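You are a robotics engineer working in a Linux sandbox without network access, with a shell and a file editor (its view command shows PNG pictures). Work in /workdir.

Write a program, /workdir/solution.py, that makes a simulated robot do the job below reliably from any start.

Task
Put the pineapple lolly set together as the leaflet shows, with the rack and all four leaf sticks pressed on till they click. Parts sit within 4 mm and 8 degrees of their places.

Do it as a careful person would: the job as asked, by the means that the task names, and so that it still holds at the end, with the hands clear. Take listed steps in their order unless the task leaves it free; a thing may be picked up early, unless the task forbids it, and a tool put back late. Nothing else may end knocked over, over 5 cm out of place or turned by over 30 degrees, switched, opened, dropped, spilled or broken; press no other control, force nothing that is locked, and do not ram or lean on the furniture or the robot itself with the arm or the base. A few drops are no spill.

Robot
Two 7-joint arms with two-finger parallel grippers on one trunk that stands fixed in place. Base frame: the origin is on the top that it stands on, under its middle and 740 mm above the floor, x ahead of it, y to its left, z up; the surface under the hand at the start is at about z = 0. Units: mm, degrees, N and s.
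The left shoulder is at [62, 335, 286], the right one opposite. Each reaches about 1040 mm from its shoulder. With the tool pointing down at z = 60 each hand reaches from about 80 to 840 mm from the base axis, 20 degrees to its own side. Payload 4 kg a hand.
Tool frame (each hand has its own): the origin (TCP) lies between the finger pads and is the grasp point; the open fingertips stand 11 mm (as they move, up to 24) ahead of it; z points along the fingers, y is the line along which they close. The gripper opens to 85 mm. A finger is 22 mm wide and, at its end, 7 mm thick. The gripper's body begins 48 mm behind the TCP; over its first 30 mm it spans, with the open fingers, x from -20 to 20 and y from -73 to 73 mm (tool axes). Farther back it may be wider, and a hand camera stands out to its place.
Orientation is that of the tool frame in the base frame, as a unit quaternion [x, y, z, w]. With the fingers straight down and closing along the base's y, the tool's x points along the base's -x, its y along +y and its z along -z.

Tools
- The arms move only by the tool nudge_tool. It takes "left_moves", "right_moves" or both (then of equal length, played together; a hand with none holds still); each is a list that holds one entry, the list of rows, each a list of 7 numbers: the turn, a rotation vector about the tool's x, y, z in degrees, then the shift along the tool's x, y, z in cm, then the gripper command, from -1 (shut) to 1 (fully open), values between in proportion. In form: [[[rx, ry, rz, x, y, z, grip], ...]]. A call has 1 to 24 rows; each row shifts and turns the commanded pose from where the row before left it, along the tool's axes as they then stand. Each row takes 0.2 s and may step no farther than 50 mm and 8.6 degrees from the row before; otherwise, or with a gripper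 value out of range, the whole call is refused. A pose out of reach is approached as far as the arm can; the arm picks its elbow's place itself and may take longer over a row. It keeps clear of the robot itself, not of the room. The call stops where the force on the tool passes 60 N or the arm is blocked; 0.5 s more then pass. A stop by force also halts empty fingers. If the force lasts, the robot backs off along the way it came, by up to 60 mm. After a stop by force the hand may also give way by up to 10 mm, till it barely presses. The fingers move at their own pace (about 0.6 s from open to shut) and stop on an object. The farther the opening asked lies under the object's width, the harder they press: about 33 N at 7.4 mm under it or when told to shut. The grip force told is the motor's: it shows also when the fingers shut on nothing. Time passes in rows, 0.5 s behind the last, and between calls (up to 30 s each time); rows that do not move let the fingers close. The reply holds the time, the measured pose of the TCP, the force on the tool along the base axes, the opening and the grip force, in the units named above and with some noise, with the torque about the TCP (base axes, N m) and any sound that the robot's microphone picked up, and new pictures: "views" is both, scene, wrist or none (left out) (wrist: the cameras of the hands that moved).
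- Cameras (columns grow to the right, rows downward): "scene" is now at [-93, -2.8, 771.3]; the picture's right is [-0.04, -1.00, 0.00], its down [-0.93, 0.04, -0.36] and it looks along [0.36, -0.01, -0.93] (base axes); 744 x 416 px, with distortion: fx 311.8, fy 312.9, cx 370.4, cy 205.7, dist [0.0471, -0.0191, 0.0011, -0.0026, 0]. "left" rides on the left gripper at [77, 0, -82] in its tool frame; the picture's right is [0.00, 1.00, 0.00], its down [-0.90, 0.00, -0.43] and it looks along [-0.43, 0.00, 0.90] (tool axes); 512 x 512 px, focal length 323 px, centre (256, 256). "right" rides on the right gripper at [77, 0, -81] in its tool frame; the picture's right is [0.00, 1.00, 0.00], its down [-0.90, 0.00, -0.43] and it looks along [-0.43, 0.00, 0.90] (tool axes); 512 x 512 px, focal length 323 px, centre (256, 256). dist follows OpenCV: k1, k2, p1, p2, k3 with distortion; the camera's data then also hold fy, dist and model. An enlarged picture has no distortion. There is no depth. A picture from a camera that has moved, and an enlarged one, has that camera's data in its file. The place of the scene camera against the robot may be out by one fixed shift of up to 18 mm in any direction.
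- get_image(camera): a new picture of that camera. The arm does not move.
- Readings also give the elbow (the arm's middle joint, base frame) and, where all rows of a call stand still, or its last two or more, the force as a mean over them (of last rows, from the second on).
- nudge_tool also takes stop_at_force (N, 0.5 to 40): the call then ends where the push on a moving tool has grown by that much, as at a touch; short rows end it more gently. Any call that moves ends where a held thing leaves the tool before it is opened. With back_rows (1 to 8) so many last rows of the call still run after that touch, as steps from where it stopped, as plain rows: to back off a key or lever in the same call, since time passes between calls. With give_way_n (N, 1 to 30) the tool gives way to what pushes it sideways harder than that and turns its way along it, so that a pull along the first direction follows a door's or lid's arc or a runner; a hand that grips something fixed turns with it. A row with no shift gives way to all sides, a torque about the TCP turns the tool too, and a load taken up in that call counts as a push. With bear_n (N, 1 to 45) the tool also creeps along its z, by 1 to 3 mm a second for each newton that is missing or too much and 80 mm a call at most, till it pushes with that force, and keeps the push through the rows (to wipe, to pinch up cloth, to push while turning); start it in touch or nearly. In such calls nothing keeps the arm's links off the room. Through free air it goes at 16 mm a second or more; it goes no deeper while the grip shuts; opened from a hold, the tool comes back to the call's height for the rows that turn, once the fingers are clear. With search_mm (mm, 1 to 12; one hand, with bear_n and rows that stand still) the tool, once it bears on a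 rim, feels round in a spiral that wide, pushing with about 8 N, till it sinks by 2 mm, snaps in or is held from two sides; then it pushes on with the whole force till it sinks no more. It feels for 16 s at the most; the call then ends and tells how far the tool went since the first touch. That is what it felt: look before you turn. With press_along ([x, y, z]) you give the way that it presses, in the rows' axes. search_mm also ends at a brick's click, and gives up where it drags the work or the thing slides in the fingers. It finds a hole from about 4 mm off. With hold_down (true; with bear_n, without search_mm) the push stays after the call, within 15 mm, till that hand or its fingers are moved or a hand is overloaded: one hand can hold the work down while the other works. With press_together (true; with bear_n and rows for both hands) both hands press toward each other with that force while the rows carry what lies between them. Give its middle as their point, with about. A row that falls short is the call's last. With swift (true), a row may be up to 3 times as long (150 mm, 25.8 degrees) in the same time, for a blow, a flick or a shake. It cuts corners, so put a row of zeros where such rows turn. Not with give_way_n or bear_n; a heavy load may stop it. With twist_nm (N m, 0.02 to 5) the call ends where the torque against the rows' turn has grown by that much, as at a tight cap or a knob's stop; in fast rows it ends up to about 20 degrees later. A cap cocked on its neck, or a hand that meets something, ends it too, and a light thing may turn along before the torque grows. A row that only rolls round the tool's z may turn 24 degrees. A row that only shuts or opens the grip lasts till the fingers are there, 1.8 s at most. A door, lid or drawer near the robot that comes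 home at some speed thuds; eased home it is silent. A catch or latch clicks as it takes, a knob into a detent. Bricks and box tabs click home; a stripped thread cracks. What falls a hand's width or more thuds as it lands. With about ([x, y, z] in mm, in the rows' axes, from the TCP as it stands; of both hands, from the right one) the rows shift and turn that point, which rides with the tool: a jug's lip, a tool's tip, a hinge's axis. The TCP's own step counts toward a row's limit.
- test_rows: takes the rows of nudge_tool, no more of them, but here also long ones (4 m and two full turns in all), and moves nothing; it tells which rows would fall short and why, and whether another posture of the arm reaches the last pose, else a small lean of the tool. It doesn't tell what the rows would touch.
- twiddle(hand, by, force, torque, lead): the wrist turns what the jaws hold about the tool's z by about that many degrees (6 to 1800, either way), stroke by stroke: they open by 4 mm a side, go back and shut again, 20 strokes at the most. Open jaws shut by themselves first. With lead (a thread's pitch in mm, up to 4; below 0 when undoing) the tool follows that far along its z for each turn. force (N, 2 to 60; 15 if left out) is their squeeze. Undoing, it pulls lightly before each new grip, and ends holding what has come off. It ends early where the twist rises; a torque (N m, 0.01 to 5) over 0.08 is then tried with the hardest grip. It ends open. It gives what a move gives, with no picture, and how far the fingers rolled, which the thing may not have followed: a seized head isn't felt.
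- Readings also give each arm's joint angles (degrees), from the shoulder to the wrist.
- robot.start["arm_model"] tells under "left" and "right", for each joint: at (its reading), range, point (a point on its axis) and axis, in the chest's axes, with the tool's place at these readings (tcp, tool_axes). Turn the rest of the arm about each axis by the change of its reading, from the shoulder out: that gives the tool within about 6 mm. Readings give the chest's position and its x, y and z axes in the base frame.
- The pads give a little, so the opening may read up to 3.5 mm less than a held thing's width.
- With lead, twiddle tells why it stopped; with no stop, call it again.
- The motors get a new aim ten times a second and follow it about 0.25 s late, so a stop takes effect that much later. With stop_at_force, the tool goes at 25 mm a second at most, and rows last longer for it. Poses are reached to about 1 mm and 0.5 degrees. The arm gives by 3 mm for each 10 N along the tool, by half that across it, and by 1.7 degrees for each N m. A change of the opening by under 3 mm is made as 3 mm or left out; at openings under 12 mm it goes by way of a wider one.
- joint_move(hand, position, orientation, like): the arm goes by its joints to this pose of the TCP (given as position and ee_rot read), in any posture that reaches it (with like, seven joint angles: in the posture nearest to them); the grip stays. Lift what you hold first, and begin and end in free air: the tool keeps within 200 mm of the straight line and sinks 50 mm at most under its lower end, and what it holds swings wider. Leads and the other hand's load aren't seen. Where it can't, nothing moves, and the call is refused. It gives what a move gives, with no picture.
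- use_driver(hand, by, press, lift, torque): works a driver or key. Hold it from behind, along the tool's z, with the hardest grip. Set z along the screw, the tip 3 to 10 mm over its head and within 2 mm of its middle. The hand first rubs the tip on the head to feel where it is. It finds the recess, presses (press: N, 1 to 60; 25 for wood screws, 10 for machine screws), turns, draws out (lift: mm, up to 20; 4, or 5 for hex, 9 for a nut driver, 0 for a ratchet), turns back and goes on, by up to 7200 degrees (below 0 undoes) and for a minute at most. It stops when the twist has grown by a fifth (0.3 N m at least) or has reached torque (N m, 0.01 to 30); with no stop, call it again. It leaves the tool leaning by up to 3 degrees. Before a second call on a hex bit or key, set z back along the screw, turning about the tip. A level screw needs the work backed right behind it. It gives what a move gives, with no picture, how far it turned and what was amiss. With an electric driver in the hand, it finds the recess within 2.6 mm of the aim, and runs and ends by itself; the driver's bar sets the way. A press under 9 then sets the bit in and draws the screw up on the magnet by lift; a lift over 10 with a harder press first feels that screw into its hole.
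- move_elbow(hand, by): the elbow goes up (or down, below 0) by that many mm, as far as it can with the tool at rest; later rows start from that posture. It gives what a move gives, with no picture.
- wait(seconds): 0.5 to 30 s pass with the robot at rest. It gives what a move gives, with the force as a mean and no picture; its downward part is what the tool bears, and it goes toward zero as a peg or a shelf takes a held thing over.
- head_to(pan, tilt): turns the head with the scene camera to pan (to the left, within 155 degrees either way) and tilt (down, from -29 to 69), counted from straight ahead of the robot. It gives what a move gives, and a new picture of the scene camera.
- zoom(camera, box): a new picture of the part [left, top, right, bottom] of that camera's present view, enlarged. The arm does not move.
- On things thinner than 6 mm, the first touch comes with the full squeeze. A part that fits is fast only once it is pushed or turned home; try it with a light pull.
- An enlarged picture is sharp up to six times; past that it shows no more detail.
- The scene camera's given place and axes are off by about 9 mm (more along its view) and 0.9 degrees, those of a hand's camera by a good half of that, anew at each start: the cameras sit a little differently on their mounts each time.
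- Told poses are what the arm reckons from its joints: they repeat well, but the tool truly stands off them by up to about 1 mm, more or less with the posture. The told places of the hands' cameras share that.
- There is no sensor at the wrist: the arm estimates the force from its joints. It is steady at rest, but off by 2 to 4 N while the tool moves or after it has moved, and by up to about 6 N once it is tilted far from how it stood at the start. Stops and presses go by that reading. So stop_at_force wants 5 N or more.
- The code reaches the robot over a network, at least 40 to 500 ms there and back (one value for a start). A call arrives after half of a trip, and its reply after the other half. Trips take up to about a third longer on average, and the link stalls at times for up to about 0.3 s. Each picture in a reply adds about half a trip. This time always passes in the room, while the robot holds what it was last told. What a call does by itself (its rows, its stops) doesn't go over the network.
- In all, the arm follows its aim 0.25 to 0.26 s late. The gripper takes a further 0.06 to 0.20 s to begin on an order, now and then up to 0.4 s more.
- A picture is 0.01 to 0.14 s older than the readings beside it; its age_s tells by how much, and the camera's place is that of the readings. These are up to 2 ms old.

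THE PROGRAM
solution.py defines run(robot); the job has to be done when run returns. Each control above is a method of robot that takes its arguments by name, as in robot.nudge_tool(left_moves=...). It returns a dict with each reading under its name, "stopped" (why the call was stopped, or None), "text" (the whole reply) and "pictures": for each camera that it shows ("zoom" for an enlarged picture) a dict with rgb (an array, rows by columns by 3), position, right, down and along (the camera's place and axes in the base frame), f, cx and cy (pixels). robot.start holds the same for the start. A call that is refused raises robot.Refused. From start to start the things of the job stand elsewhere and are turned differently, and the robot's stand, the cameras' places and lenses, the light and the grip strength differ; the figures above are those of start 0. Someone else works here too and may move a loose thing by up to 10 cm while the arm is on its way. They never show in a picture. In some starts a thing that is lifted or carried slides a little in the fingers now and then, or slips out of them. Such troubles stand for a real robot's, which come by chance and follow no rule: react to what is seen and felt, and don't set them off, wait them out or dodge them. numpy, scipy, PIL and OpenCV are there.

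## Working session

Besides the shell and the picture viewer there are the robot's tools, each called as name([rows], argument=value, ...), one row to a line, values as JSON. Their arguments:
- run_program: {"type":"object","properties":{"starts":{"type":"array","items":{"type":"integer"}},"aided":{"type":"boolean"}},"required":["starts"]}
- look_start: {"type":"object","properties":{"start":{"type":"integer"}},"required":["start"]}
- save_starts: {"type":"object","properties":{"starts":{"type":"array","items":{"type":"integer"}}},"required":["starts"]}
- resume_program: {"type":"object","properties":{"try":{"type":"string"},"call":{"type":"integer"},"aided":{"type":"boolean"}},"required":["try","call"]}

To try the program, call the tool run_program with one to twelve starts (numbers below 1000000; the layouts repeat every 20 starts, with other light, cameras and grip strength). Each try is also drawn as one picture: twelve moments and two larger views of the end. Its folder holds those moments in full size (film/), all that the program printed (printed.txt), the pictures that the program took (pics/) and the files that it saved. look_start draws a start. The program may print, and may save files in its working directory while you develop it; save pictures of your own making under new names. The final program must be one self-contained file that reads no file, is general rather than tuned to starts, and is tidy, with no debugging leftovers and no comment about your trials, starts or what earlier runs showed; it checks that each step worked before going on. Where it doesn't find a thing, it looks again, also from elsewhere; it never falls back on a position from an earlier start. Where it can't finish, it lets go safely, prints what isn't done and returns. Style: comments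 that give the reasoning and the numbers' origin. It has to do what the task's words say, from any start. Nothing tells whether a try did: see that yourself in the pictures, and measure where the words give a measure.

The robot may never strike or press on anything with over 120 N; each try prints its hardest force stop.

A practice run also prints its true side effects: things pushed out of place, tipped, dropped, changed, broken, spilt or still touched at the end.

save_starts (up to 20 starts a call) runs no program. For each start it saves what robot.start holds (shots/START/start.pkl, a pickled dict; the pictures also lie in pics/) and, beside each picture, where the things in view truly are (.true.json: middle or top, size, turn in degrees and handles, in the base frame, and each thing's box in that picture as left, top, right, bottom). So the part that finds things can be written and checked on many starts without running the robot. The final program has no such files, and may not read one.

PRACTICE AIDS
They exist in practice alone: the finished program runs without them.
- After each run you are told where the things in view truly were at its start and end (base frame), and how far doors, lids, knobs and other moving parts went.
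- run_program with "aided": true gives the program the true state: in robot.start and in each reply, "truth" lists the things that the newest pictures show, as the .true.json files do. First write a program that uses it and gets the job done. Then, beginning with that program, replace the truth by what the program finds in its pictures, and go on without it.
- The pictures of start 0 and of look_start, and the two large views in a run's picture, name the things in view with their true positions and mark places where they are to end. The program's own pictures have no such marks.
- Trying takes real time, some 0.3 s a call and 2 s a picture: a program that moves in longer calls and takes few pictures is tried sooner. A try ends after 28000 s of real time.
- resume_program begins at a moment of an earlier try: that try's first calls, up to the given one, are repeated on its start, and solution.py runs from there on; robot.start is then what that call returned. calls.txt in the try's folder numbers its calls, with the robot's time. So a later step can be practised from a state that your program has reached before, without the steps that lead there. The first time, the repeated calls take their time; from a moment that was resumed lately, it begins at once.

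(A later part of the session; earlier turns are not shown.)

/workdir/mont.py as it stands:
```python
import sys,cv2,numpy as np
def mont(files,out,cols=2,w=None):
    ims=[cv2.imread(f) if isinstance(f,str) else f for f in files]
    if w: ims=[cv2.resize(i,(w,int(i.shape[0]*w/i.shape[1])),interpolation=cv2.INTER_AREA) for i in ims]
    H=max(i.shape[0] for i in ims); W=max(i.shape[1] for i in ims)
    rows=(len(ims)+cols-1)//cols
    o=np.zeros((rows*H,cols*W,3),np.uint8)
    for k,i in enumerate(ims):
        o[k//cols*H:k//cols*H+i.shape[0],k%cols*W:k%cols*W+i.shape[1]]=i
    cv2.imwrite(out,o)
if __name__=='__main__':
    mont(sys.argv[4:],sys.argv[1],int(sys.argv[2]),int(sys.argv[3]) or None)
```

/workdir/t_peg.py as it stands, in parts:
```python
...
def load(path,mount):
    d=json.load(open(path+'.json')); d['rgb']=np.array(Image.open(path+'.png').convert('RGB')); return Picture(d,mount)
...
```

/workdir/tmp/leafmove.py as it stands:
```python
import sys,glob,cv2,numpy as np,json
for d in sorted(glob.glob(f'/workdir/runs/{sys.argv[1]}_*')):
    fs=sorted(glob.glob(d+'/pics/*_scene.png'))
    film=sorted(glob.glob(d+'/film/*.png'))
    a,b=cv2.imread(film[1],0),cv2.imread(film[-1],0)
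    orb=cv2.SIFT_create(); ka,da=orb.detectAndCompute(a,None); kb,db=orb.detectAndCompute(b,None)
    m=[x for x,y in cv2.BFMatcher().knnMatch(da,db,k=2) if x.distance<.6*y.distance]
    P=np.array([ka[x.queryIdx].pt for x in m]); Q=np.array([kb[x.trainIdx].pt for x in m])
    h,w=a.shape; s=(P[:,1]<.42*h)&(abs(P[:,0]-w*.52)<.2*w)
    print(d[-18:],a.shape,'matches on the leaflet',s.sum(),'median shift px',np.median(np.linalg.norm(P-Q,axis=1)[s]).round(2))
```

run_program(starts=[148712,873593,420374,996655,59436,761217,333998,684779,115560,592843,807126,260409])

```text
start 148712: the program ran to its end; ended at 356 s after 207 calls; force stops 0; side effects: none; picture: runs/052_start148712/film.png
truly, at the start (base frame, mm): lolly stand middle [282.0, -18.0, 35.0], turned 111.0 degrees; lolly mould middle [183.0, 250.0, 40.0], turned -90.0 degrees; lolly mould middle [183.0, 160.0, 40.0], turned -90.0 degrees; lolly mould middle [183.0, -190.0, 40.0], turned -90.0 degrees; lolly mould middle [183.0, -280.0, 40.0], turned -90.0 degrees; lolly rack middle [315.0, 205.0, 16.0], turned -75.0 degrees; leaf stick middle [363.0, -175.0, 56.0], turned -90.0 degrees; leaf stick middle [363.0, -295.0, 56.0], turned -90.0 degrees; leaf stick middle [285.0, -175.0, 56.0], turned -90.0 degrees; leaf stick middle [285.0, -295.0, 56.0], turned -90.0 degrees; leaflet middle [533.0, 65.0, 133.0], turned -87.0 degrees; baking tray middle [273.0, -235.0, 29.0], turned -90.0 degrees; baking tray middle [273.0, 205.0, 6.0], turned -90.0 degrees
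truly, at the end (base frame, mm): lolly stand middle [281.0, -18.0, 35.0], turned 111.0 degrees; lolly mould middle [301.0, 24.0, 45.0], turned -64.0 degrees; lolly mould middle [238.0, 0.0, 45.0], turned -98.0 degrees; lolly mould middle [323.0, -36.0, 45.0], turned -90.0 degrees; lolly mould middle [264.0, -60.0, 45.0], turned -60.0 degrees; lolly rack middle [281.0, -18.0, 56.0], turned -69.0 degrees; leaf stick middle [301.0, 24.0, 73.0], turned -62.0 degrees; leaf stick middle [323.0, -36.0, 73.0], turned -48.0 degrees; leaf stick middle [238.0, 0.0, 73.0], turned -49.0 degrees; leaf stick middle [264.0, -60.0, 73.0], turned -1.0 degrees; baking tray middle [273.0, -235.0, 29.0], turned -90.0 degrees; baking tray middle [273.0, 205.0, 6.0], turned -90.0 degrees; leaflet middle [533.0, 65.0, 133.0], turned -87.0 degrees

start 873593: the program ran to its end; ended at 406 s after 219 calls; force stops 0; side effects: none; picture: runs/052_start873593/film.png
truly, at the start (base frame, mm): lolly stand middle [301.0, -42.0, 35.0], turned -102.0 degrees; lolly mould middle [181.0, 238.0, 40.0], turned -89.0 degrees; lolly mould middle [182.0, 148.0, 40.0], turned -89.0 degrees; lolly mould middle [177.0, -217.0, 40.0], turned -91.0 degrees; lolly mould middle [175.0, -307.0, 40.0], turned -91.0 degrees; lolly rack middle [314.0, 194.0, 16.0], turned -74.0 degrees; leaf stick middle [357.0, -205.0, 56.0], turned -91.0 degrees; leaf stick middle [355.0, -325.0, 56.0], turned -91.0 degrees; leaf stick middle [279.0, -204.0, 56.0], turned -91.0 degrees; leaf stick middle [277.0, -323.0, 56.0], turned -91.0 degrees; leaflet middle [523.0, -15.0, 133.0], turned -90.0 degrees; baking tray middle [266.0, -263.0, 29.0], turned -91.0 degrees; baking tray middle [272.0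, 194.0, 6.0], turned -89.0 degrees
truly, at the end (base frame, mm): lolly stand middle [299.0, -42.0, 35.0], turned -102.0 degrees; lolly mould middle [274.0, -2.0, 45.0], turned -109.0 degrees; lolly mould middle [337.0, -16.0, 45.0], turned -84.0 degrees; lolly mould middle [260.0, -66.0, 45.0], turned -83.0 degrees; lolly mould middle [325.0, -80.0, 45.0], turned -105.0 degrees; lolly rack middle [299.0, -42.0, 56.0], turned -102.0 degrees; leaf stick middle [337.0, -16.0, 73.0], turned -67.0 degrees; leaf stick middle [325.0, -80.0, 73.0], turned -48.0 degrees; leaf stick middle [274.0, -2.0, 73.0], turned -33.0 degrees; leaf stick middle [260.0, -66.0, 73.0], turned 5.0 degrees; baking tray middle [267.0, -263.0, 29.0], turned -91.0 degrees; baking tray middle [272.0, 194.0, 6.0], turned -89.0 degrees

start 420374: the program ran to its end; ended at 387 s after 231 calls; force stops 0; side effects: none; picture: runs/052_start420374/film.png
truly, at the start (base frame, mm): lolly stand middle [203.0, 37.0, 35.0], turned 12.0 degrees; lolly mould middle [175.0, 296.0, 40.0], turned -88.0 degrees; lolly mould middle [178.0, 206.0, 40.0], turned -88.0 degrees; lolly mould middle [183.0, -140.0, 40.0], turned -90.0 degrees; lolly mould middle [183.0, -230.0, 40.0], turned -90.0 degrees; lolly rack middle [309.0, 254.0, 16.0], turned -73.0 degrees; leaf stick middle [363.0, -125.0, 56.0], turned -90.0 degrees; leaf stick middle [363.0, -245.0, 56.0], turned -90.0 degrees; leaf stick middle [285.0, -125.0, 56.0], turned -90.0 degrees; leaf stick middle [285.0, -245.0, 56.0], turned -90.0 degrees; leaflet middle [538.0, 28.0, 133.0], turned -92.0 degrees; baking tray middle [273.0, -185.0, 29.0], turned -90.0 degrees; baking tray middle [267.0, 253.0, 6.0],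 turned -88.0 degrees
truly, at the end (base frame, mm): lolly stand middle [204.0, 37.0, 35.0], turned 12.0 degrees; lolly mould middle [229.0, 75.0, 45.0], turned -67.0 degrees; lolly mould middle [164.0, 62.0, 45.0], turned -110.0 degrees; lolly mould middle [242.0, 12.0, 45.0], turned -113.0 degrees; lolly mould middle [179.0, -2.0, 45.0], turned -44.0 degrees; lolly rack middle [204.0, 37.0, 56.0], turned -78.0 degrees; leaf stick middle [229.0, 75.0, 73.0], turned -56.0 degrees; leaf stick middle [242.0, 12.0, 73.0], turned -45.0 degrees; leaf stick middle [164.0, 62.0, 73.0], turned -118.0 degrees; leaf stick middle [179.0, -2.0, 73.0], turned 3.0 degrees; baking tray middle [273.0, -185.0, 29.0], turned -90.0 degrees; baking tray middle [267.0, 253.0, 6.0], turned -88.0 degrees; leaflet middle [538.0, 28.0, 133.0], turned -92.0 degrees

start 996655: the program ran to its end; ended at 373 s after 207 calls; force stops 0; side effects: none; picture: runs/052_start996655/film.png
truly, at the start (base frame, mm): lolly stand middle [282.0, -21.0, 35.0], turned -71.0 degrees; lolly mould middle [183.0, 250.0, 40.0], turned -90.0 degrees; lolly mould middle [183.0, 160.0, 40.0], turned -90.0 degrees; lolly mould middle [179.0, -206.0, 40.0], turned -88.0 degrees; lolly mould middle [181.0, -296.0, 40.0], turned -88.0 degrees; lolly rack middle [315.0, 205.0, 16.0], turned -75.0 degrees; leaf stick middle [358.0, -186.0, 56.0], turned -88.0 degrees; leaf stick middle [362.0, -306.0, 56.0], turned -88.0 degrees; leaf stick middle [280.0, -188.0, 56.0], turned -88.0 degrees; leaf stick middle [284.0, -308.0, 56.0], turned -88.0 degrees; leaflet middle [534.0, -5.0, 133.0], turned -90.0 degrees; baking tray middle [273.0, 205.0, 6.0], turned -90.0 degrees; baking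 tray middle [270.0, -249.0, 29.0], turned -88.0 degrees
truly, at the end (base frame, mm): lolly stand middle [282.0, -21.0, 35.0], turned -71.0 degrees; lolly mould middle [301.0, 20.0, 45.0], turned -63.0 degrees; lolly mould middle [240.0, -1.0, 45.0], turned -97.0 degrees; lolly mould middle [323.0, -41.0, 45.0], turned -86.0 degrees; lolly mould middle [262.0, -62.0, 45.0], turned -53.0 degrees; lolly rack middle [282.0, -21.0, 56.0], turned -71.0 degrees; leaf stick middle [301.0, 20.0, 73.0], turned -59.0 degrees; leaf stick middle [323.0, -41.0, 73.0], turned -45.0 degrees; leaf stick middle [240.0, -1.0, 73.0], turned -30.0 degrees; leaf stick middle [262.0, -62.0, 73.0], turned 3.0 degrees; baking tray middle [270.0, -249.0, 29.0], turned -88.0 degrees; baking tray middle [273.0, 205.0, 6.0], turned -90.0 degrees

start 59436: the program ran to its end; ended at 414 s after 228 calls; force stops 0; side effects: none; picture: runs/052_start59436/film.png
truly, at the start (base frame, mm): lolly stand middle [267.0, -18.0, 35.0], turned -93.0 degrees; lolly mould middle [175.0, 239.0, 40.0], turned -90.0 degrees; lolly mould middle [175.0, 149.0, 40.0], turned -90.0 degrees; lolly mould middle [183.0, -190.0, 40.0], turned -90.0 degrees; lolly mould middle [183.0, -280.0, 40.0], turned -90.0 degrees; lolly rack middle [307.0, 194.0, 16.0], turned -75.0 degrees; leaf stick middle [363.0, -175.0, 56.0], turned -90.0 degrees; leaf stick middle [363.0, -295.0, 56.0], turned -90.0 degrees; leaf stick middle [285.0, -175.0, 56.0], turned -90.0 degrees; leaf stick middle [285.0, -295.0, 56.0], turned -90.0 degrees; leaflet middle [528.0, -27.0, 133.0], turned -90.0 degrees; baking tray middle [273.0, -235.0, 29.0], turned -90.0 degrees; baking tray middle [265.0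, 194.0, 6.0], turned -90.0 degrees
truly, at the end (base frame, mm): lolly stand middle [266.0, -19.0, 35.0], turned -93.0 degrees; lolly mould middle [235.0, 14.0, 45.0], turned -114.0 degrees; lolly mould middle [300.0, 12.0, 45.0], turned -82.0 degrees; lolly mould middle [231.0, -51.0, 45.0], turned -66.0 degrees; lolly mould middle [297.0, -53.0, 45.0], turned -125.0 degrees; lolly rack middle [266.0, -19.0, 56.0], turned -93.0 degrees; leaf stick middle [300.0, 12.0, 73.0], turned -63.0 degrees; leaf stick middle [231.0, -51.0, 73.0], turned -37.0 degrees; leaf stick middle [235.0, 14.0, 73.0], turned -47.0 degrees; leaf stick middle [297.0, -53.0, 73.0], turned -6.0 degrees; baking tray middle [272.0, -236.0, 29.0], turned -90.0 degrees; baking tray middle [265.0, 194.0, 6.0], turned -90.0 degrees; leaflet middle [528.0, -27.0, 133.0], turned -90.0 degrees

start 761217: the program ran to its end; ended at 394 s after 211 calls; force stops 0; side effects: none; picture: runs/052_start761217/film.png
truly, at the start (base frame, mm): lolly stand middle [266.0, -9.0, 35.0], turned 168.0 degrees; lolly mould middle [183.0, 250.0, 40.0], turned -90.0 degrees; lolly mould middle [183.0, 160.0, 40.0], turned -90.0 degrees; lolly mould middle [183.0, -190.0, 40.0], turned -90.0 degrees; lolly mould middle [183.0, -280.0, 40.0], turned -90.0 degrees; lolly rack middle [315.0, 205.0, 16.0], turned -75.0 degrees; leaf stick middle [363.0, -175.0, 56.0], turned -90.0 degrees; leaf stick middle [363.0, -295.0, 56.0], turned -90.0 degrees; leaf stick middle [285.0, -175.0, 56.0], turned -90.0 degrees; leaf stick middle [285.0, -295.0, 56.0], turned -90.0 degrees; leaflet middle [530.0, 34.0, 133.0], turned -89.0 degrees; baking tray middle [273.0, -235.0, 29.0], turned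 -90.0 degrees; baking tray middle [273.0, 205.0, 6.0], turned -90.0 degrees
truly, at the end (base frame, mm): lolly stand middle [265.0, -9.0, 35.0], turned 167.0 degrees; lolly mould middle [240.0, 30.0, 45.0], turned -115.0 degrees; lolly mould middle [305.0, 15.0, 45.0], turned -87.0 degrees; lolly mould middle [227.0, -33.0, 45.0], turned -79.0 degrees; lolly mould middle [289.0, -48.0, 45.0], turned -135.0 degrees; lolly rack middle [265.0, -9.0, 56.0], turned -103.0 degrees; leaf stick middle [305.0, 15.0, 73.0], turned -63.0 degrees; leaf stick middle [227.0, -33.0, 73.0], turned -34.0 degrees; leaf stick middle [240.0, 30.0, 73.0], turned -46.0 degrees; leaf stick middle [289.0, -48.0, 73.0], turned -2.0 degrees; baking tray middle [273.0, -236.0, 29.0], turned -90.0 degrees; baking tray middle [273.0, 205.0, 6.0], turned -90.0 degrees; leaflet middle [530.0, 34.0, 133.0], turned -89.0 degrees

start 333998: the program ran to its end; ended at 364 s after 209 calls; force stops 0; side effects: none; picture: runs/052_start333998/film.png
truly, at the start (base frame, mm): lolly stand middle [263.0, 2.0, 35.0], turned -176.0 degrees; lolly mould middle [174.0, 263.0, 40.0], turned -91.0 degrees; lolly mould middle [173.0, 173.0, 40.0], turned -91.0 degrees; lolly mould middle [177.0, -175.0, 40.0], turned -90.0 degrees; lolly mould middle [178.0, -265.0, 40.0], turned -90.0 degrees; lolly rack middle [306.0, 216.0, 16.0], turned -76.0 degrees; leaf stick middle [357.0, -158.0, 56.0], turned -90.0 degrees; leaf stick middle [358.0, -278.0, 56.0], turned -90.0 degrees; leaf stick middle [279.0, -159.0, 56.0], turned -90.0 degrees; leaf stick middle [280.0, -279.0, 56.0], turned -90.0 degrees; leaflet middle [521.0, -64.0, 133.0], turned -90.0 degrees; baking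 tray middle [267.0, -219.0, 29.0], turned -90.0 degrees
truly, at the end (base frame, mm): lolly stand middle [262.0, 2.0, 35.0], turned -176.0 degrees; lolly mould middle [293.0, 36.0, 45.0], turned -81.0 degrees; lolly mould middle [229.0, 32.0, 45.0], turned -96.0 degrees; lolly mould middle [296.0, -28.0, 45.0], turned -105.0 degrees; lolly mould middle [233.0, -33.0, 45.0], turned -43.0 degrees; lolly rack middle [262.0, 2.0, 56.0], turned -86.0 degrees; leaf stick middle [229.0, 32.0, 73.0], turned -55.0 degrees; leaf stick middle [296.0, -28.0, 73.0], turned -47.0 degrees; leaf stick middle [293.0, 36.0, 73.0], turned -56.0 degrees; leaf stick middle [233.0, -33.0, 73.0], turned 1.0 degrees; baking tray middle [267.0, -219.0, 29.0], turned -90.0 degrees; baking tray middle [264.0, 217.0, 6.0], turned -91.0 degrees; leaflet middle [521.0, -64.0, 133.0], turned -90.0 degrees

start 684779: the program ran to its end; ended at 390 s after 230 calls; force stops 0; side effects: none; picture: runs/052_start684779/film.png
truly, at the start (base frame, mm): lolly stand middle [251.0, 84.0, 35.0], turned -82.0 degrees; lolly mould middle [183.0, 350.0, 40.0], turned -90.0 degrees; lolly mould middle [183.0, 260.0, 40.0], turned -90.0 degrees; lolly mould middle [183.0, -90.0, 40.0], turned -90.0 degrees; lolly mould middle [183.0, -180.0, 40.0], turned -90.0 degrees; lolly rack middle [315.0, 305.0, 16.0], turned -75.0 degrees; leaf stick middle [363.0, -75.0, 56.0], turned -90.0 degrees; leaf stick middle [363.0, -195.0, 56.0], turned -90.0 degrees; leaf stick middle [285.0, -75.0, 56.0], turned -90.0 degrees; leaf stick middle [285.0, -195.0, 56.0], turned -90.0 degrees; leaflet middle [537.0, 87.0, 133.0], turned -91.0 degrees; baking tray middle [273.0, -135.0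, 29.0], turned -90.0 degrees; baking tray middle [273.0, 305.0, 6.0], turned -90.0 degrees
truly, at the end (base frame, mm): lolly stand middle [251.0, 84.0, 35.0], turned -83.0 degrees; lolly mould middle [280.0, 121.0, 45.0], turned -112.0 degrees; lolly mould middle [215.0, 112.0, 45.0], turned -114.0 degrees; lolly mould middle [287.0, 56.0, 45.0], turned -15.0 degrees; lolly mould middle [224.0, 47.0, 45.0], turned -60.0 degrees; lolly rack middle [251.0, 84.0, 56.0], turned -83.0 degrees; leaf stick middle [215.0, 112.0, 73.0], turned -59.0 degrees; leaf stick middle [224.0, 47.0, 73.0], turned -49.0 degrees; leaf stick middle [280.0, 121.0, 73.0], turned -76.0 degrees; leaf stick middle [287.0, 56.0, 73.0], turned -31.0 degrees; baking tray middle [273.0, 305.0, 6.0], turned -90.0 degrees; baking tray middle [273.0, -136.0, 29.0], turned -90.0 degrees

start 115560: the program ran to its end; ended at 361 s after 207 calls; force stops 0; side effects: none; picture: runs/052_start115560/film.png
truly, at the start (base frame, mm): lolly stand middle [277.0, -1.0, 35.0], turned -91.0 degrees; lolly mould middle [180.0, 255.0, 40.0], turned -90.0 degrees; lolly mould middle [179.0, 165.0, 40.0], turned -90.0 degrees; lolly mould middle [179.0, -170.0, 40.0], turned -91.0 degrees; lolly mould middle [178.0, -260.0, 40.0], turned -91.0 degrees; lolly rack middle [312.0, 209.0, 16.0], turned -75.0 degrees; leaf stick middle [359.0, -157.0, 56.0], turned -91.0 degrees; leaf stick middle [357.0, -277.0, 56.0], turned -91.0 degrees; leaf stick middle [281.0, -156.0, 56.0], turned -91.0 degrees; leaf stick middle [279.0, -276.0, 56.0], turned -91.0 degrees; leaflet middle [525.0, -105.0, 133.0], turned -91.0 degrees; baking tray middle [270.0, 209.0, 6.0], turned -90.0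 degrees; baking tray middle [268.0, -216.0, 29.0], turned -91.0 degrees
truly, at the end (base frame, mm): lolly stand middle [272.0, 1.0, 35.0], turned -92.0 degrees; lolly mould middle [240.0, 35.0, 45.0], turned -122.0 degrees; lolly mould middle [307.0, 32.0, 45.0], turned -72.0 degrees; lolly mould middle [238.0, -30.0, 45.0], turned -72.0 degrees; lolly mould middle [303.0, -33.0, 45.0], turned -101.0 degrees; lolly rack middle [272.0, 1.0, 56.0], turned -92.0 degrees; leaf stick middle [240.0, 35.0, 73.0], turned -59.0 degrees; leaf stick middle [238.0, -30.0, 73.0], turned -42.0 degrees; leaf stick middle [307.0, 32.0, 73.0], turned -59.0 degrees; leaf stick middle [303.0, -33.0, 73.0], turned -10.0 degrees; baking tray middle [268.0, -216.0, 29.0], turned -91.0 degrees; baking tray middle [270.0, 209.0, 6.0], turned -90.0 degrees; leaflet middle [525.0, -105.0, 133.0], turned -91.0 degrees

start 592843: the program ran to its end; ended at 449 s after 227 calls; force stops 0; side effects: none; picture: runs/052_start592843/film.png
truly, at the start (base frame, mm): lolly stand middle [255.0, 165.0, 35.0], turned -90.0 degrees; lolly mould middle [178.0, 418.0, 40.0], turned -90.0 degrees; lolly mould middle [178.0, 328.0, 40.0], turned -90.0 degrees; lolly mould middle [183.0, -40.0, 40.0], turned -90.0 degrees; lolly mould middle [183.0, -130.0, 40.0], turned -90.0 degrees; lolly rack middle [310.0, 373.0, 16.0], turned -75.0 degrees; leaf stick middle [363.0, -25.0, 56.0], turned -90.0 degrees; leaf stick middle [363.0, -145.0, 56.0], turned -90.0 degrees; leaf stick middle [285.0, -25.0, 56.0], turned -90.0 degrees; leaf stick middle [285.0, -145.0, 56.0], turned -90.0 degrees; leaflet middle [529.0, 135.0, 133.0], turned -91.0 degrees; baking tray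 middle [268.0, 373.0, 6.0], turned -90.0 degrees; baking tray middle [273.0, -85.0, 29.0], turned -90.0 degrees
truly, at the end (base frame, mm): lolly stand middle [255.0, 165.0, 35.0], turned -90.0 degrees; lolly mould middle [287.0, 197.0, 45.0], turned -156.0 degrees; lolly mould middle [222.0, 198.0, 45.0], turned -158.0 degrees; lolly mould middle [287.0, 134.0, 45.0], turned -153.0 degrees; lolly mould middle [222.0, 134.0, 45.0], turned -63.0 degrees; lolly rack middle [255.0, 165.0, 56.0], turned -90.0 degrees; leaf stick middle [222.0, 198.0, 73.0], turned -63.0 degrees; leaf stick middle [222.0, 134.0, 73.0], turned -50.0 degrees; leaf stick middle [287.0, 197.0, 73.0], turned -78.0 degrees; leaf stick middle [287.0, 134.0, 73.0], turned -52.0 degrees; baking tray middle [268.0, 373.0, 6.0], turned -90.0 degrees; baking tray middle [273.0, -84.0, 29.0], turned -90.0 degrees

start 807126: the program ran to its end; ended at 404 s after 230 calls; force stops 0; side effects: none; picture: runs/052_start807126/film.png
truly, at the start (base frame, mm): lolly stand middle [195.0, 52.0, 35.0], turned 9.0 degrees; lolly mould middle [223.0, 318.0, 40.0], turned -86.0 degrees; lolly mould middle [229.0, 228.0, 40.0], turned -86.0 degrees; lolly mould middle [233.0, -140.0, 40.0], turned -90.0 degrees; lolly mould middle [233.0, -230.0, 40.0], turned -90.0 degrees; lolly rack middle [358.0, 282.0, 16.0], turned -71.0 degrees; leaf stick middle [413.0, -125.0, 56.0], turned -90.0 degrees; leaf stick middle [413.0, -245.0, 56.0], turned -90.0 degrees; leaf stick middle [335.0, -125.0, 56.0], turned -90.0 degrees; leaf stick middle [335.0, -245.0, 56.0], turned -90.0 degrees; leaflet middle [588.0, 63.0, 133.0], turned -89.0 degrees; baking tray middle [323.0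, -185.0, 29.0], turned -90.0 degrees; baking tray middle [316.0, 279.0, 6.0], turned -86.0 degrees
truly, at the end (base frame, mm): lolly stand middle [193.0, 53.0, 35.0], turned 10.0 degrees; lolly mould middle [221.0, 90.0, 45.0], turned -91.0 degrees; lolly mould middle [156.0, 78.0, 45.0], turned -123.0 degrees; lolly mould middle [232.0, 26.0, 45.0], turned -119.0 degrees; lolly mould middle [166.0, 15.0, 45.0], turned -32.0 degrees; lolly rack middle [193.0, 53.0, 56.0], turned -80.0 degrees; leaf stick middle [156.0, 78.0, 73.0], turned -89.0 degrees; leaf stick middle [232.0, 26.0, 73.0], turned -40.0 degrees; leaf stick middle [221.0, 90.0, 73.0], turned -57.0 degrees; leaf stick middle [166.0, 15.0, 73.0], turned 7.0 degrees; baking tray middle [323.0, -185.0, 29.0], turned -90.0 degrees; baking tray middle [316.0, 279.0, 6.0], turned -86.0 degrees

start 260409: the program ran to its end; ended at 388 s after 206 calls; force stops 0; side effects: none; picture: runs/052_start260409/film.png
truly, at the start (base frame, mm): lolly stand middle [274.0, 7.0, 35.0], turned -94.0 degrees; lolly mould middle [178.0, 267.0, 40.0], turned -92.0 degrees; lolly mould middle [174.0, 177.0, 40.0], turned -92.0 degrees; lolly mould middle [180.0, -177.0, 40.0], turned -90.0 degrees; lolly mould middle [179.0, -267.0, 40.0], turned -90.0 degrees; lolly rack middle [308.0, 217.0, 16.0], turned -77.0 degrees; leaf stick middle [360.0, -163.0, 56.0], turned -90.0 degrees; leaf stick middle [359.0, -283.0, 56.0], turned -90.0 degrees; leaf stick middle [282.0, -163.0, 56.0], turned -90.0 degrees; leaf stick middle [281.0, -283.0, 56.0], turned -90.0 degrees; leaflet middle [536.0, -10.0, 133.0], turned -89.0 degrees; baking tray middle [270.0, -222.0, 29.0], turned -90.0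 degrees; baking tray middle [266.0, 218.0, 6.0], turned -92.0 degrees
truly, at the end (base frame, mm): lolly stand middle [274.0, 7.0, 35.0], turned -95.0 degrees; lolly mould middle [245.0, 42.0, 45.0], turned -119.0 degrees; lolly mould middle [309.0, 36.0, 45.0], turned -72.0 degrees; lolly mould middle [238.0, -23.0, 45.0], turned -68.0 degrees; lolly mould middle [303.0, -28.0, 45.0], turned -97.0 degrees; lolly rack middle [274.0, 7.0, 56.0], turned -95.0 degrees; leaf stick middle [309.0, 36.0, 73.0], turned -64.0 degrees; leaf stick middle [303.0, -28.0, 73.0], turned -48.0 degrees; leaf stick middle [245.0, 42.0, 73.0], turned -50.0 degrees; leaf stick middle [238.0, -23.0, 73.0], turned 1.0 degrees; baking tray middle [269.0, -223.0, 29.0], turned -91.0 degrees; baking tray middle [266.0, 218.0, 6.0], turned -92.0 degrees; leaflet middle [536.0, -10.0, 133.0], turned -89.0 degrees
```

```bash
cd /workdir && for d in runs/052_*; do echo "$d head_to=$(grep head_to $d/calls.txt | tr '\n' ';') printed=[$(cat $d/printed.txt)]"; done; python3 tmp/leafmove.py 052
python3 - <<'E'
import numpy as np
R={148712:((281,-18,-69),[(301,24),(238,0),(323,-36),(264,-60)]),873593:((299,-42,-102),[(274,-2),(337,-16),(260,-66),(325,-80)]),
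420374:((204,37,-78),[(229,75),(164,62),(242,12),(179,-2)]),996655:((282,-21,-71),[(301,20),(240,-1),(323,-41),(262,-62)]),
59436:((266,-19,-93),[(235,14),(300,12),(231,-51),(297,-53)]),761217:((265,-9,-103),[(240,30),(305,15),(227,-33),(289,-48)]),
333998:((262,2,-86),[(293,36),(229,32),(296,-28),(233,-33)]),684779:((251,84,-83),[(280,121),(215,112),(287,56),(224,47)]),
115560:((272,1,-92),[(240,35),(307,32),(238,-30),(303,-33)]),592843:((255,165,-90),[(287,197),(222,198),(287,134),(222,134)]),
807126:((193,53,-80),[(221,90),(156,78),(232,26),(166,15)]),260409:((274,7,-95),[(245,42),(309,36),(238,-23),(303,-28)])}
for k,((x,y,a),P) in R.items():
    t=np.radians(a+45+90*np.arange(4)); H=np.c_[x+46*np.cos(t),y+46*np.sin(t)]
    print(k,[round(float(np.linalg.norm(H-p,axis=1).min()),1) for p in P])
E
f=""; for s in 873593 420374 59436 684779 592843 807126; do z=$(ls runs/052_start$s/pics/*_zoom.png); for p in $z; do n=$(basename $p | cut -c1-3); m=$(printf %03d $((10#$n-1))); [ -f runs/052_start$s/pics/${m}_scene.png ] && f="$f $p"; done; done; echo $f; python3 mont.py tmp/m.jpg 4 400 $f
```

```text
runs/052_start115560 head_to=6 10.7 s head_to; printed=[]
runs/052_start148712 head_to=6 22.5 s head_to; printed=[]
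runs/052_start260409 head_to=6 11.6 s head_to; printed=[]
runs/052_start333998 head_to=7 12.8 s head_to; printed=[]
runs/052_start420374 head_to=6 10.1 s head_to;105 167.3 s head_to; printed=[]
runs/052_start592843 head_to=5 21.8 s head_to;85 168.6 s head_to; printed=[]
runs/052_start59436 head_to=6 22.8 s head_to;86 158.8 s head_to; printed=[]
runs/052_start684779 head_to=5 9.3 s head_to;104 169.2 s head_to; printed=[]
runs/052_start761217 head_to=7 15.9 s head_to; printed=[]
runs/052_start807126 head_to=5 9.6 s head_to;121 206.4 s head_to; printed=[]
runs/052_start873593 head_to=7 22.9 s head_to;35 68.9 s head_to; printed=[]
runs/052_start996655 head_to=6 22.9 s head_to; printed=[]
ns/052_start115560 (400, 640) matches on the leaflet 132 median shift px 0.15
ns/052_start148712 (400, 640) matches on the leaflet 217 median shift px 0.03
ns/052_start260409 (400, 640) matches on the leaflet 114 median shift px 0.21
ns/052_start333998 (400, 640) matches on the leaflet 138 median shift px 0.19
ns/052_start420374 (400, 640) matches on the leaflet 149 median shift px 0.22
ns/052_start592843 (400, 640) matches on the leaflet 93 median shift px 0.22
uns/052_start59436 (400, 640) matches on the leaflet 111 median shift px 0.23
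ns/052_start684779 (400, 640) matches on the leaflet 135 median shift px 0.21
ns/052_start761217 (400, 640) matches on the leaflet 94 median shift px 0.19
ns/052_start807126 (400, 640) matches on the leaflet 83 median shift px 0.23
ns/052_start873593 (400, 640) matches on the leaflet 218 median shift px 0.05
ns/052_start996655 (400, 640) matches on the leaflet 218 median shift px 0.03
148712 [1.3, 1.2, 0.7, 1.7]
873593 [1.4, 1.1, 1.1, 1.1]
420374 [0.6, 1.4, 0.6, 0.4]
996655 [1.2, 0.7, 0.4, 0.4]
59436 [1.2, 0.3, 1.5, 0.3]
761217 [0.6, 1.1, 1.1, 0.4]
333998 [1.1, 1.7, 0.7, 1.2]
684779 [1.0, 0.4, 0.4, 1.5]
115560 [0.7, 1.4, 0.5, 0.5]
592843 [0.7, 0.7, 1.6, 1.6]
807126 [1.8, 1.5, 1.5, 0.7]
260409 [0.6, 0.6, 0.9, 0.6]
runs/052_start873593/pics/011_zoom.png runs/052_start873593/pics/045_zoom.png runs/052_start420374/pics/008_zoom.png runs/052_start420374/pics/128_zoom.png runs/052_start59436/pics/008_zoom.png runs/052_start59436/pics/106_zoom.png runs/052_start684779/pics/007_zoom.png runs/052_start684779/pics/127_zoom.png runs/052_start592843/pics/007_zoom.png runs/052_start592843/pics/107_zoom.png runs/052_start807126/pics/007_zoom.png runs/052_start807126/pics/148_zoom.png
```

View /workdir/tmp/m.jpg

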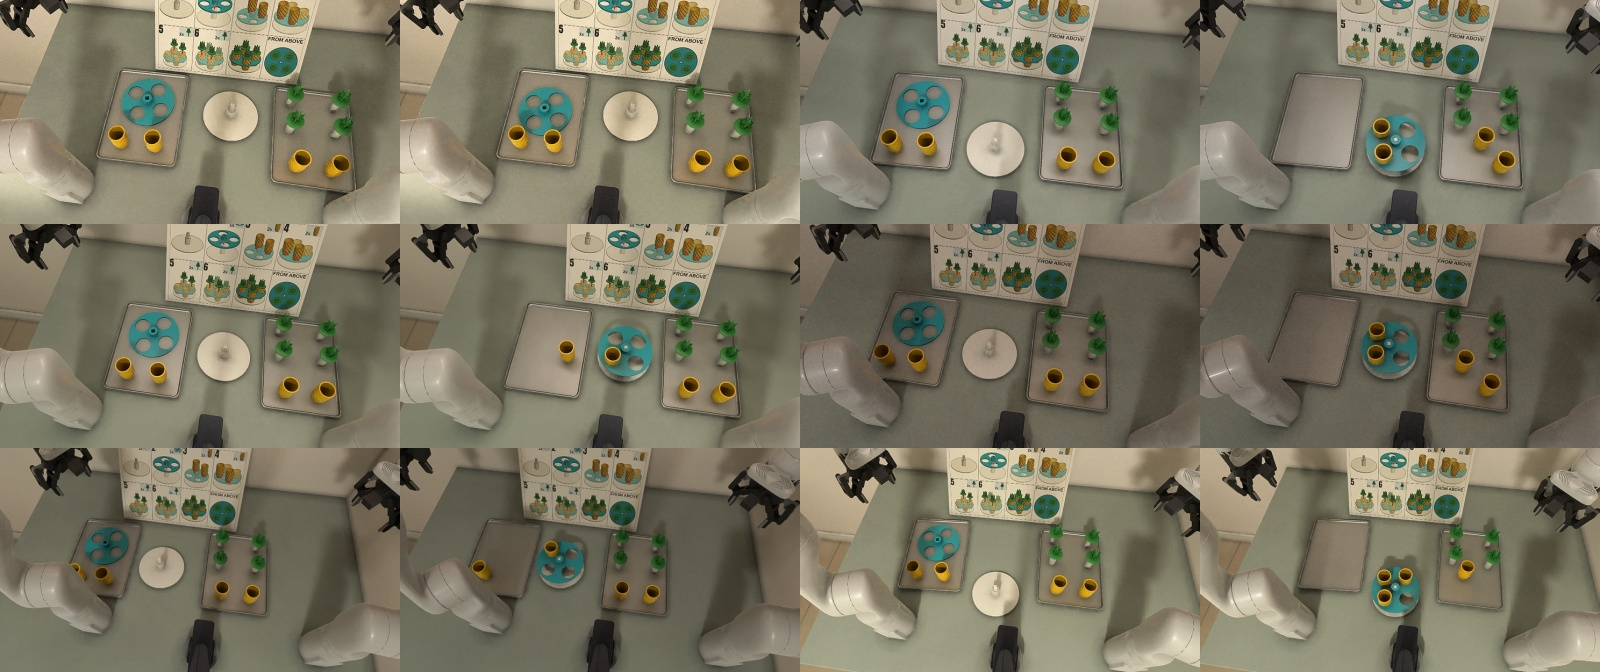

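```bash
cd /workdir && cat runs/052_start873593/pics/036_left.json 2>/dev/null | head -c 600; echo; for x in 052_start873593:45 052_start420374:128 052_start59436:106 052_start684779:127 052_start592843:107 052_start807126:148; do d=${x%%:*}; n=${x##*:}; ls runs/$d/pics/*.png | grep -E "left|right" | awk -F/ -v n=$n '{k=substr($NF,1,3)+0; if (k<n) print}' | tail -2; done > tmp/l.txt; ls runs/051_start947602/pics/*_scene.png; python3 - <<'E'
import json
for p in open('/workdir/tmp/l.txt').read().split():
    j=json.load(open('/workdir/'+p[:-3]+'json')); print(p, j.get('position'))
E
python3 mont.py tmp/m.jpg 6 260 $(cat tmp/l.txt); sed -n 24,36p runs/052_start873593/calls.txt
```

```text
runs/051_start947602/pics/000_scene.png
runs/051_start947602/pics/007_scene.png
runs/051_start947602/pics/085_scene.png
runs/052_start873593/pics/033_left.png [241.6, 173.4, 247.3]
runs/052_start873593/pics/037_left.png [241.8, 172.8, 143.1]
runs/052_start420374/pics/117_right.png [119.8, -148.3, 246.9]
runs/052_start420374/pics/120_right.png [128.9, -150.0, 206.4]
runs/052_start59436/pics/094_left.png [125.7, 163.7, 264.3]
runs/052_start59436/pics/098_left.png [123.2, 163.6, 207.0]
runs/052_start684779/pics/116_right.png [112.9, -107.6, 246.6]
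runs/052_start684779/pics/119_right.png [109.8, -116.0, 187.6]
runs/052_start592843/pics/096_left.png [167.7, 315.8, 275.8]
runs/052_start592843/pics/099_left.png [162.0, 317.9, 217.1]
runs/052_start807126/pics/137_right.png [193.4, -211.7, 263.7]
runs/052_start807126/pics/141_right.png [181.0, -216.1, 205.5]
24 52.3 s zoom
25 55.0 s joint_move
26 55.3 s get_image
27 56.8 s nudge_tool
28 59.4 s nudge_tool
29 59.6 s get_image
30 60.7 s nudge_tool
31 61.7 s nudge_tool
32 63.5 s nudge_tool
33 66.1 s joint_move
34 67.6 s joint_move
35 68.9 s head_to
36 69.3 s zoom
```

View /workdir/tmp/m.jpg

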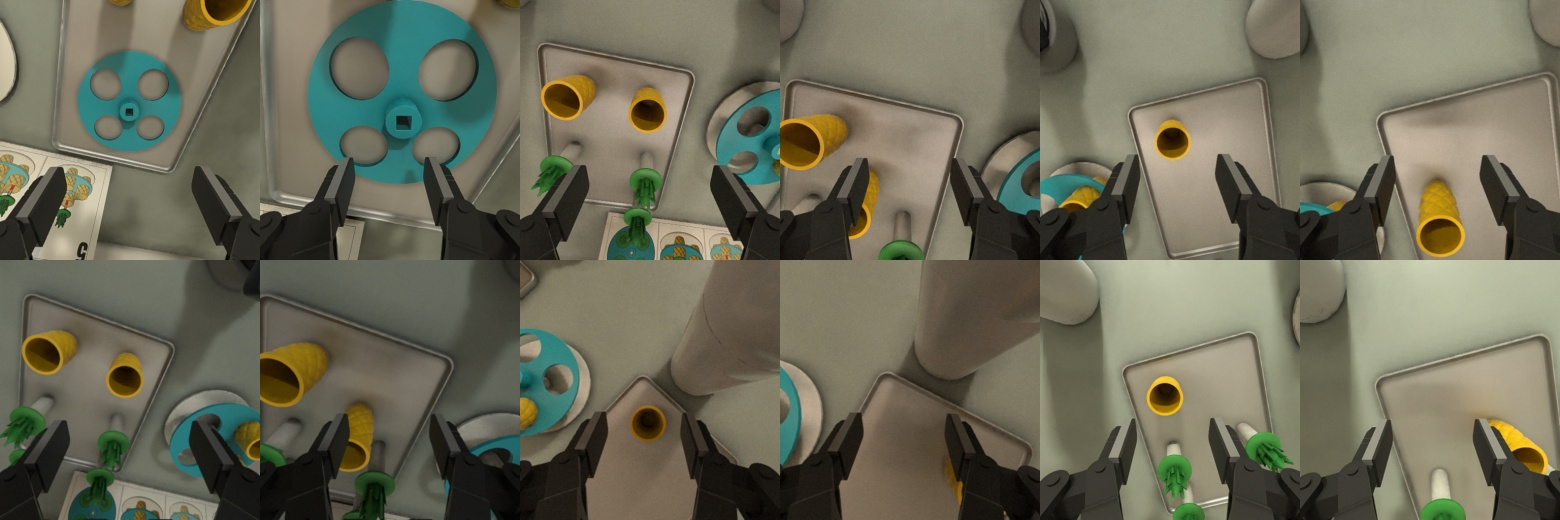

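```bash
cd /workdir && md5sum solution.py runs/051_start612340/solution.py runs/052_start260409/solution.py && grep -niE "trial|practice|debug|todo|truth|earlier run|open\(|np\.load|imwrite|pickle|note" solution.py; grep -n "print(" solution.py; grep -n "^import\|^from" solution.py; awk 'length>120' solution.py | wc -l
```

```text
4e38526fbc6d7175fd93cca8d8b589f2  solution.py
4e38526fbc6d7175fd93cca8d8b589f2  runs/051_start612340/solution.py
4e38526fbc6d7175fd93cca8d8b589f2  runs/052_start260409/solution.py
1590:                print(f'The {hand.side} hand did not get clear: {trouble}.')
1593:            print(f'Not done: {racks} rack, {moulds} moulds and {sticks} sticks are not in place ({last}).')
8:import itertools
9:from functools import partial
11:import cv2
12:import numpy as np
13:from scipy.ndimage import gaussian_filter1d
14:from scipy.optimize import least_squares, minimize
15:from scipy.spatial import cKDTree
16:from scipy.spatial.transform import Rotation
0
```

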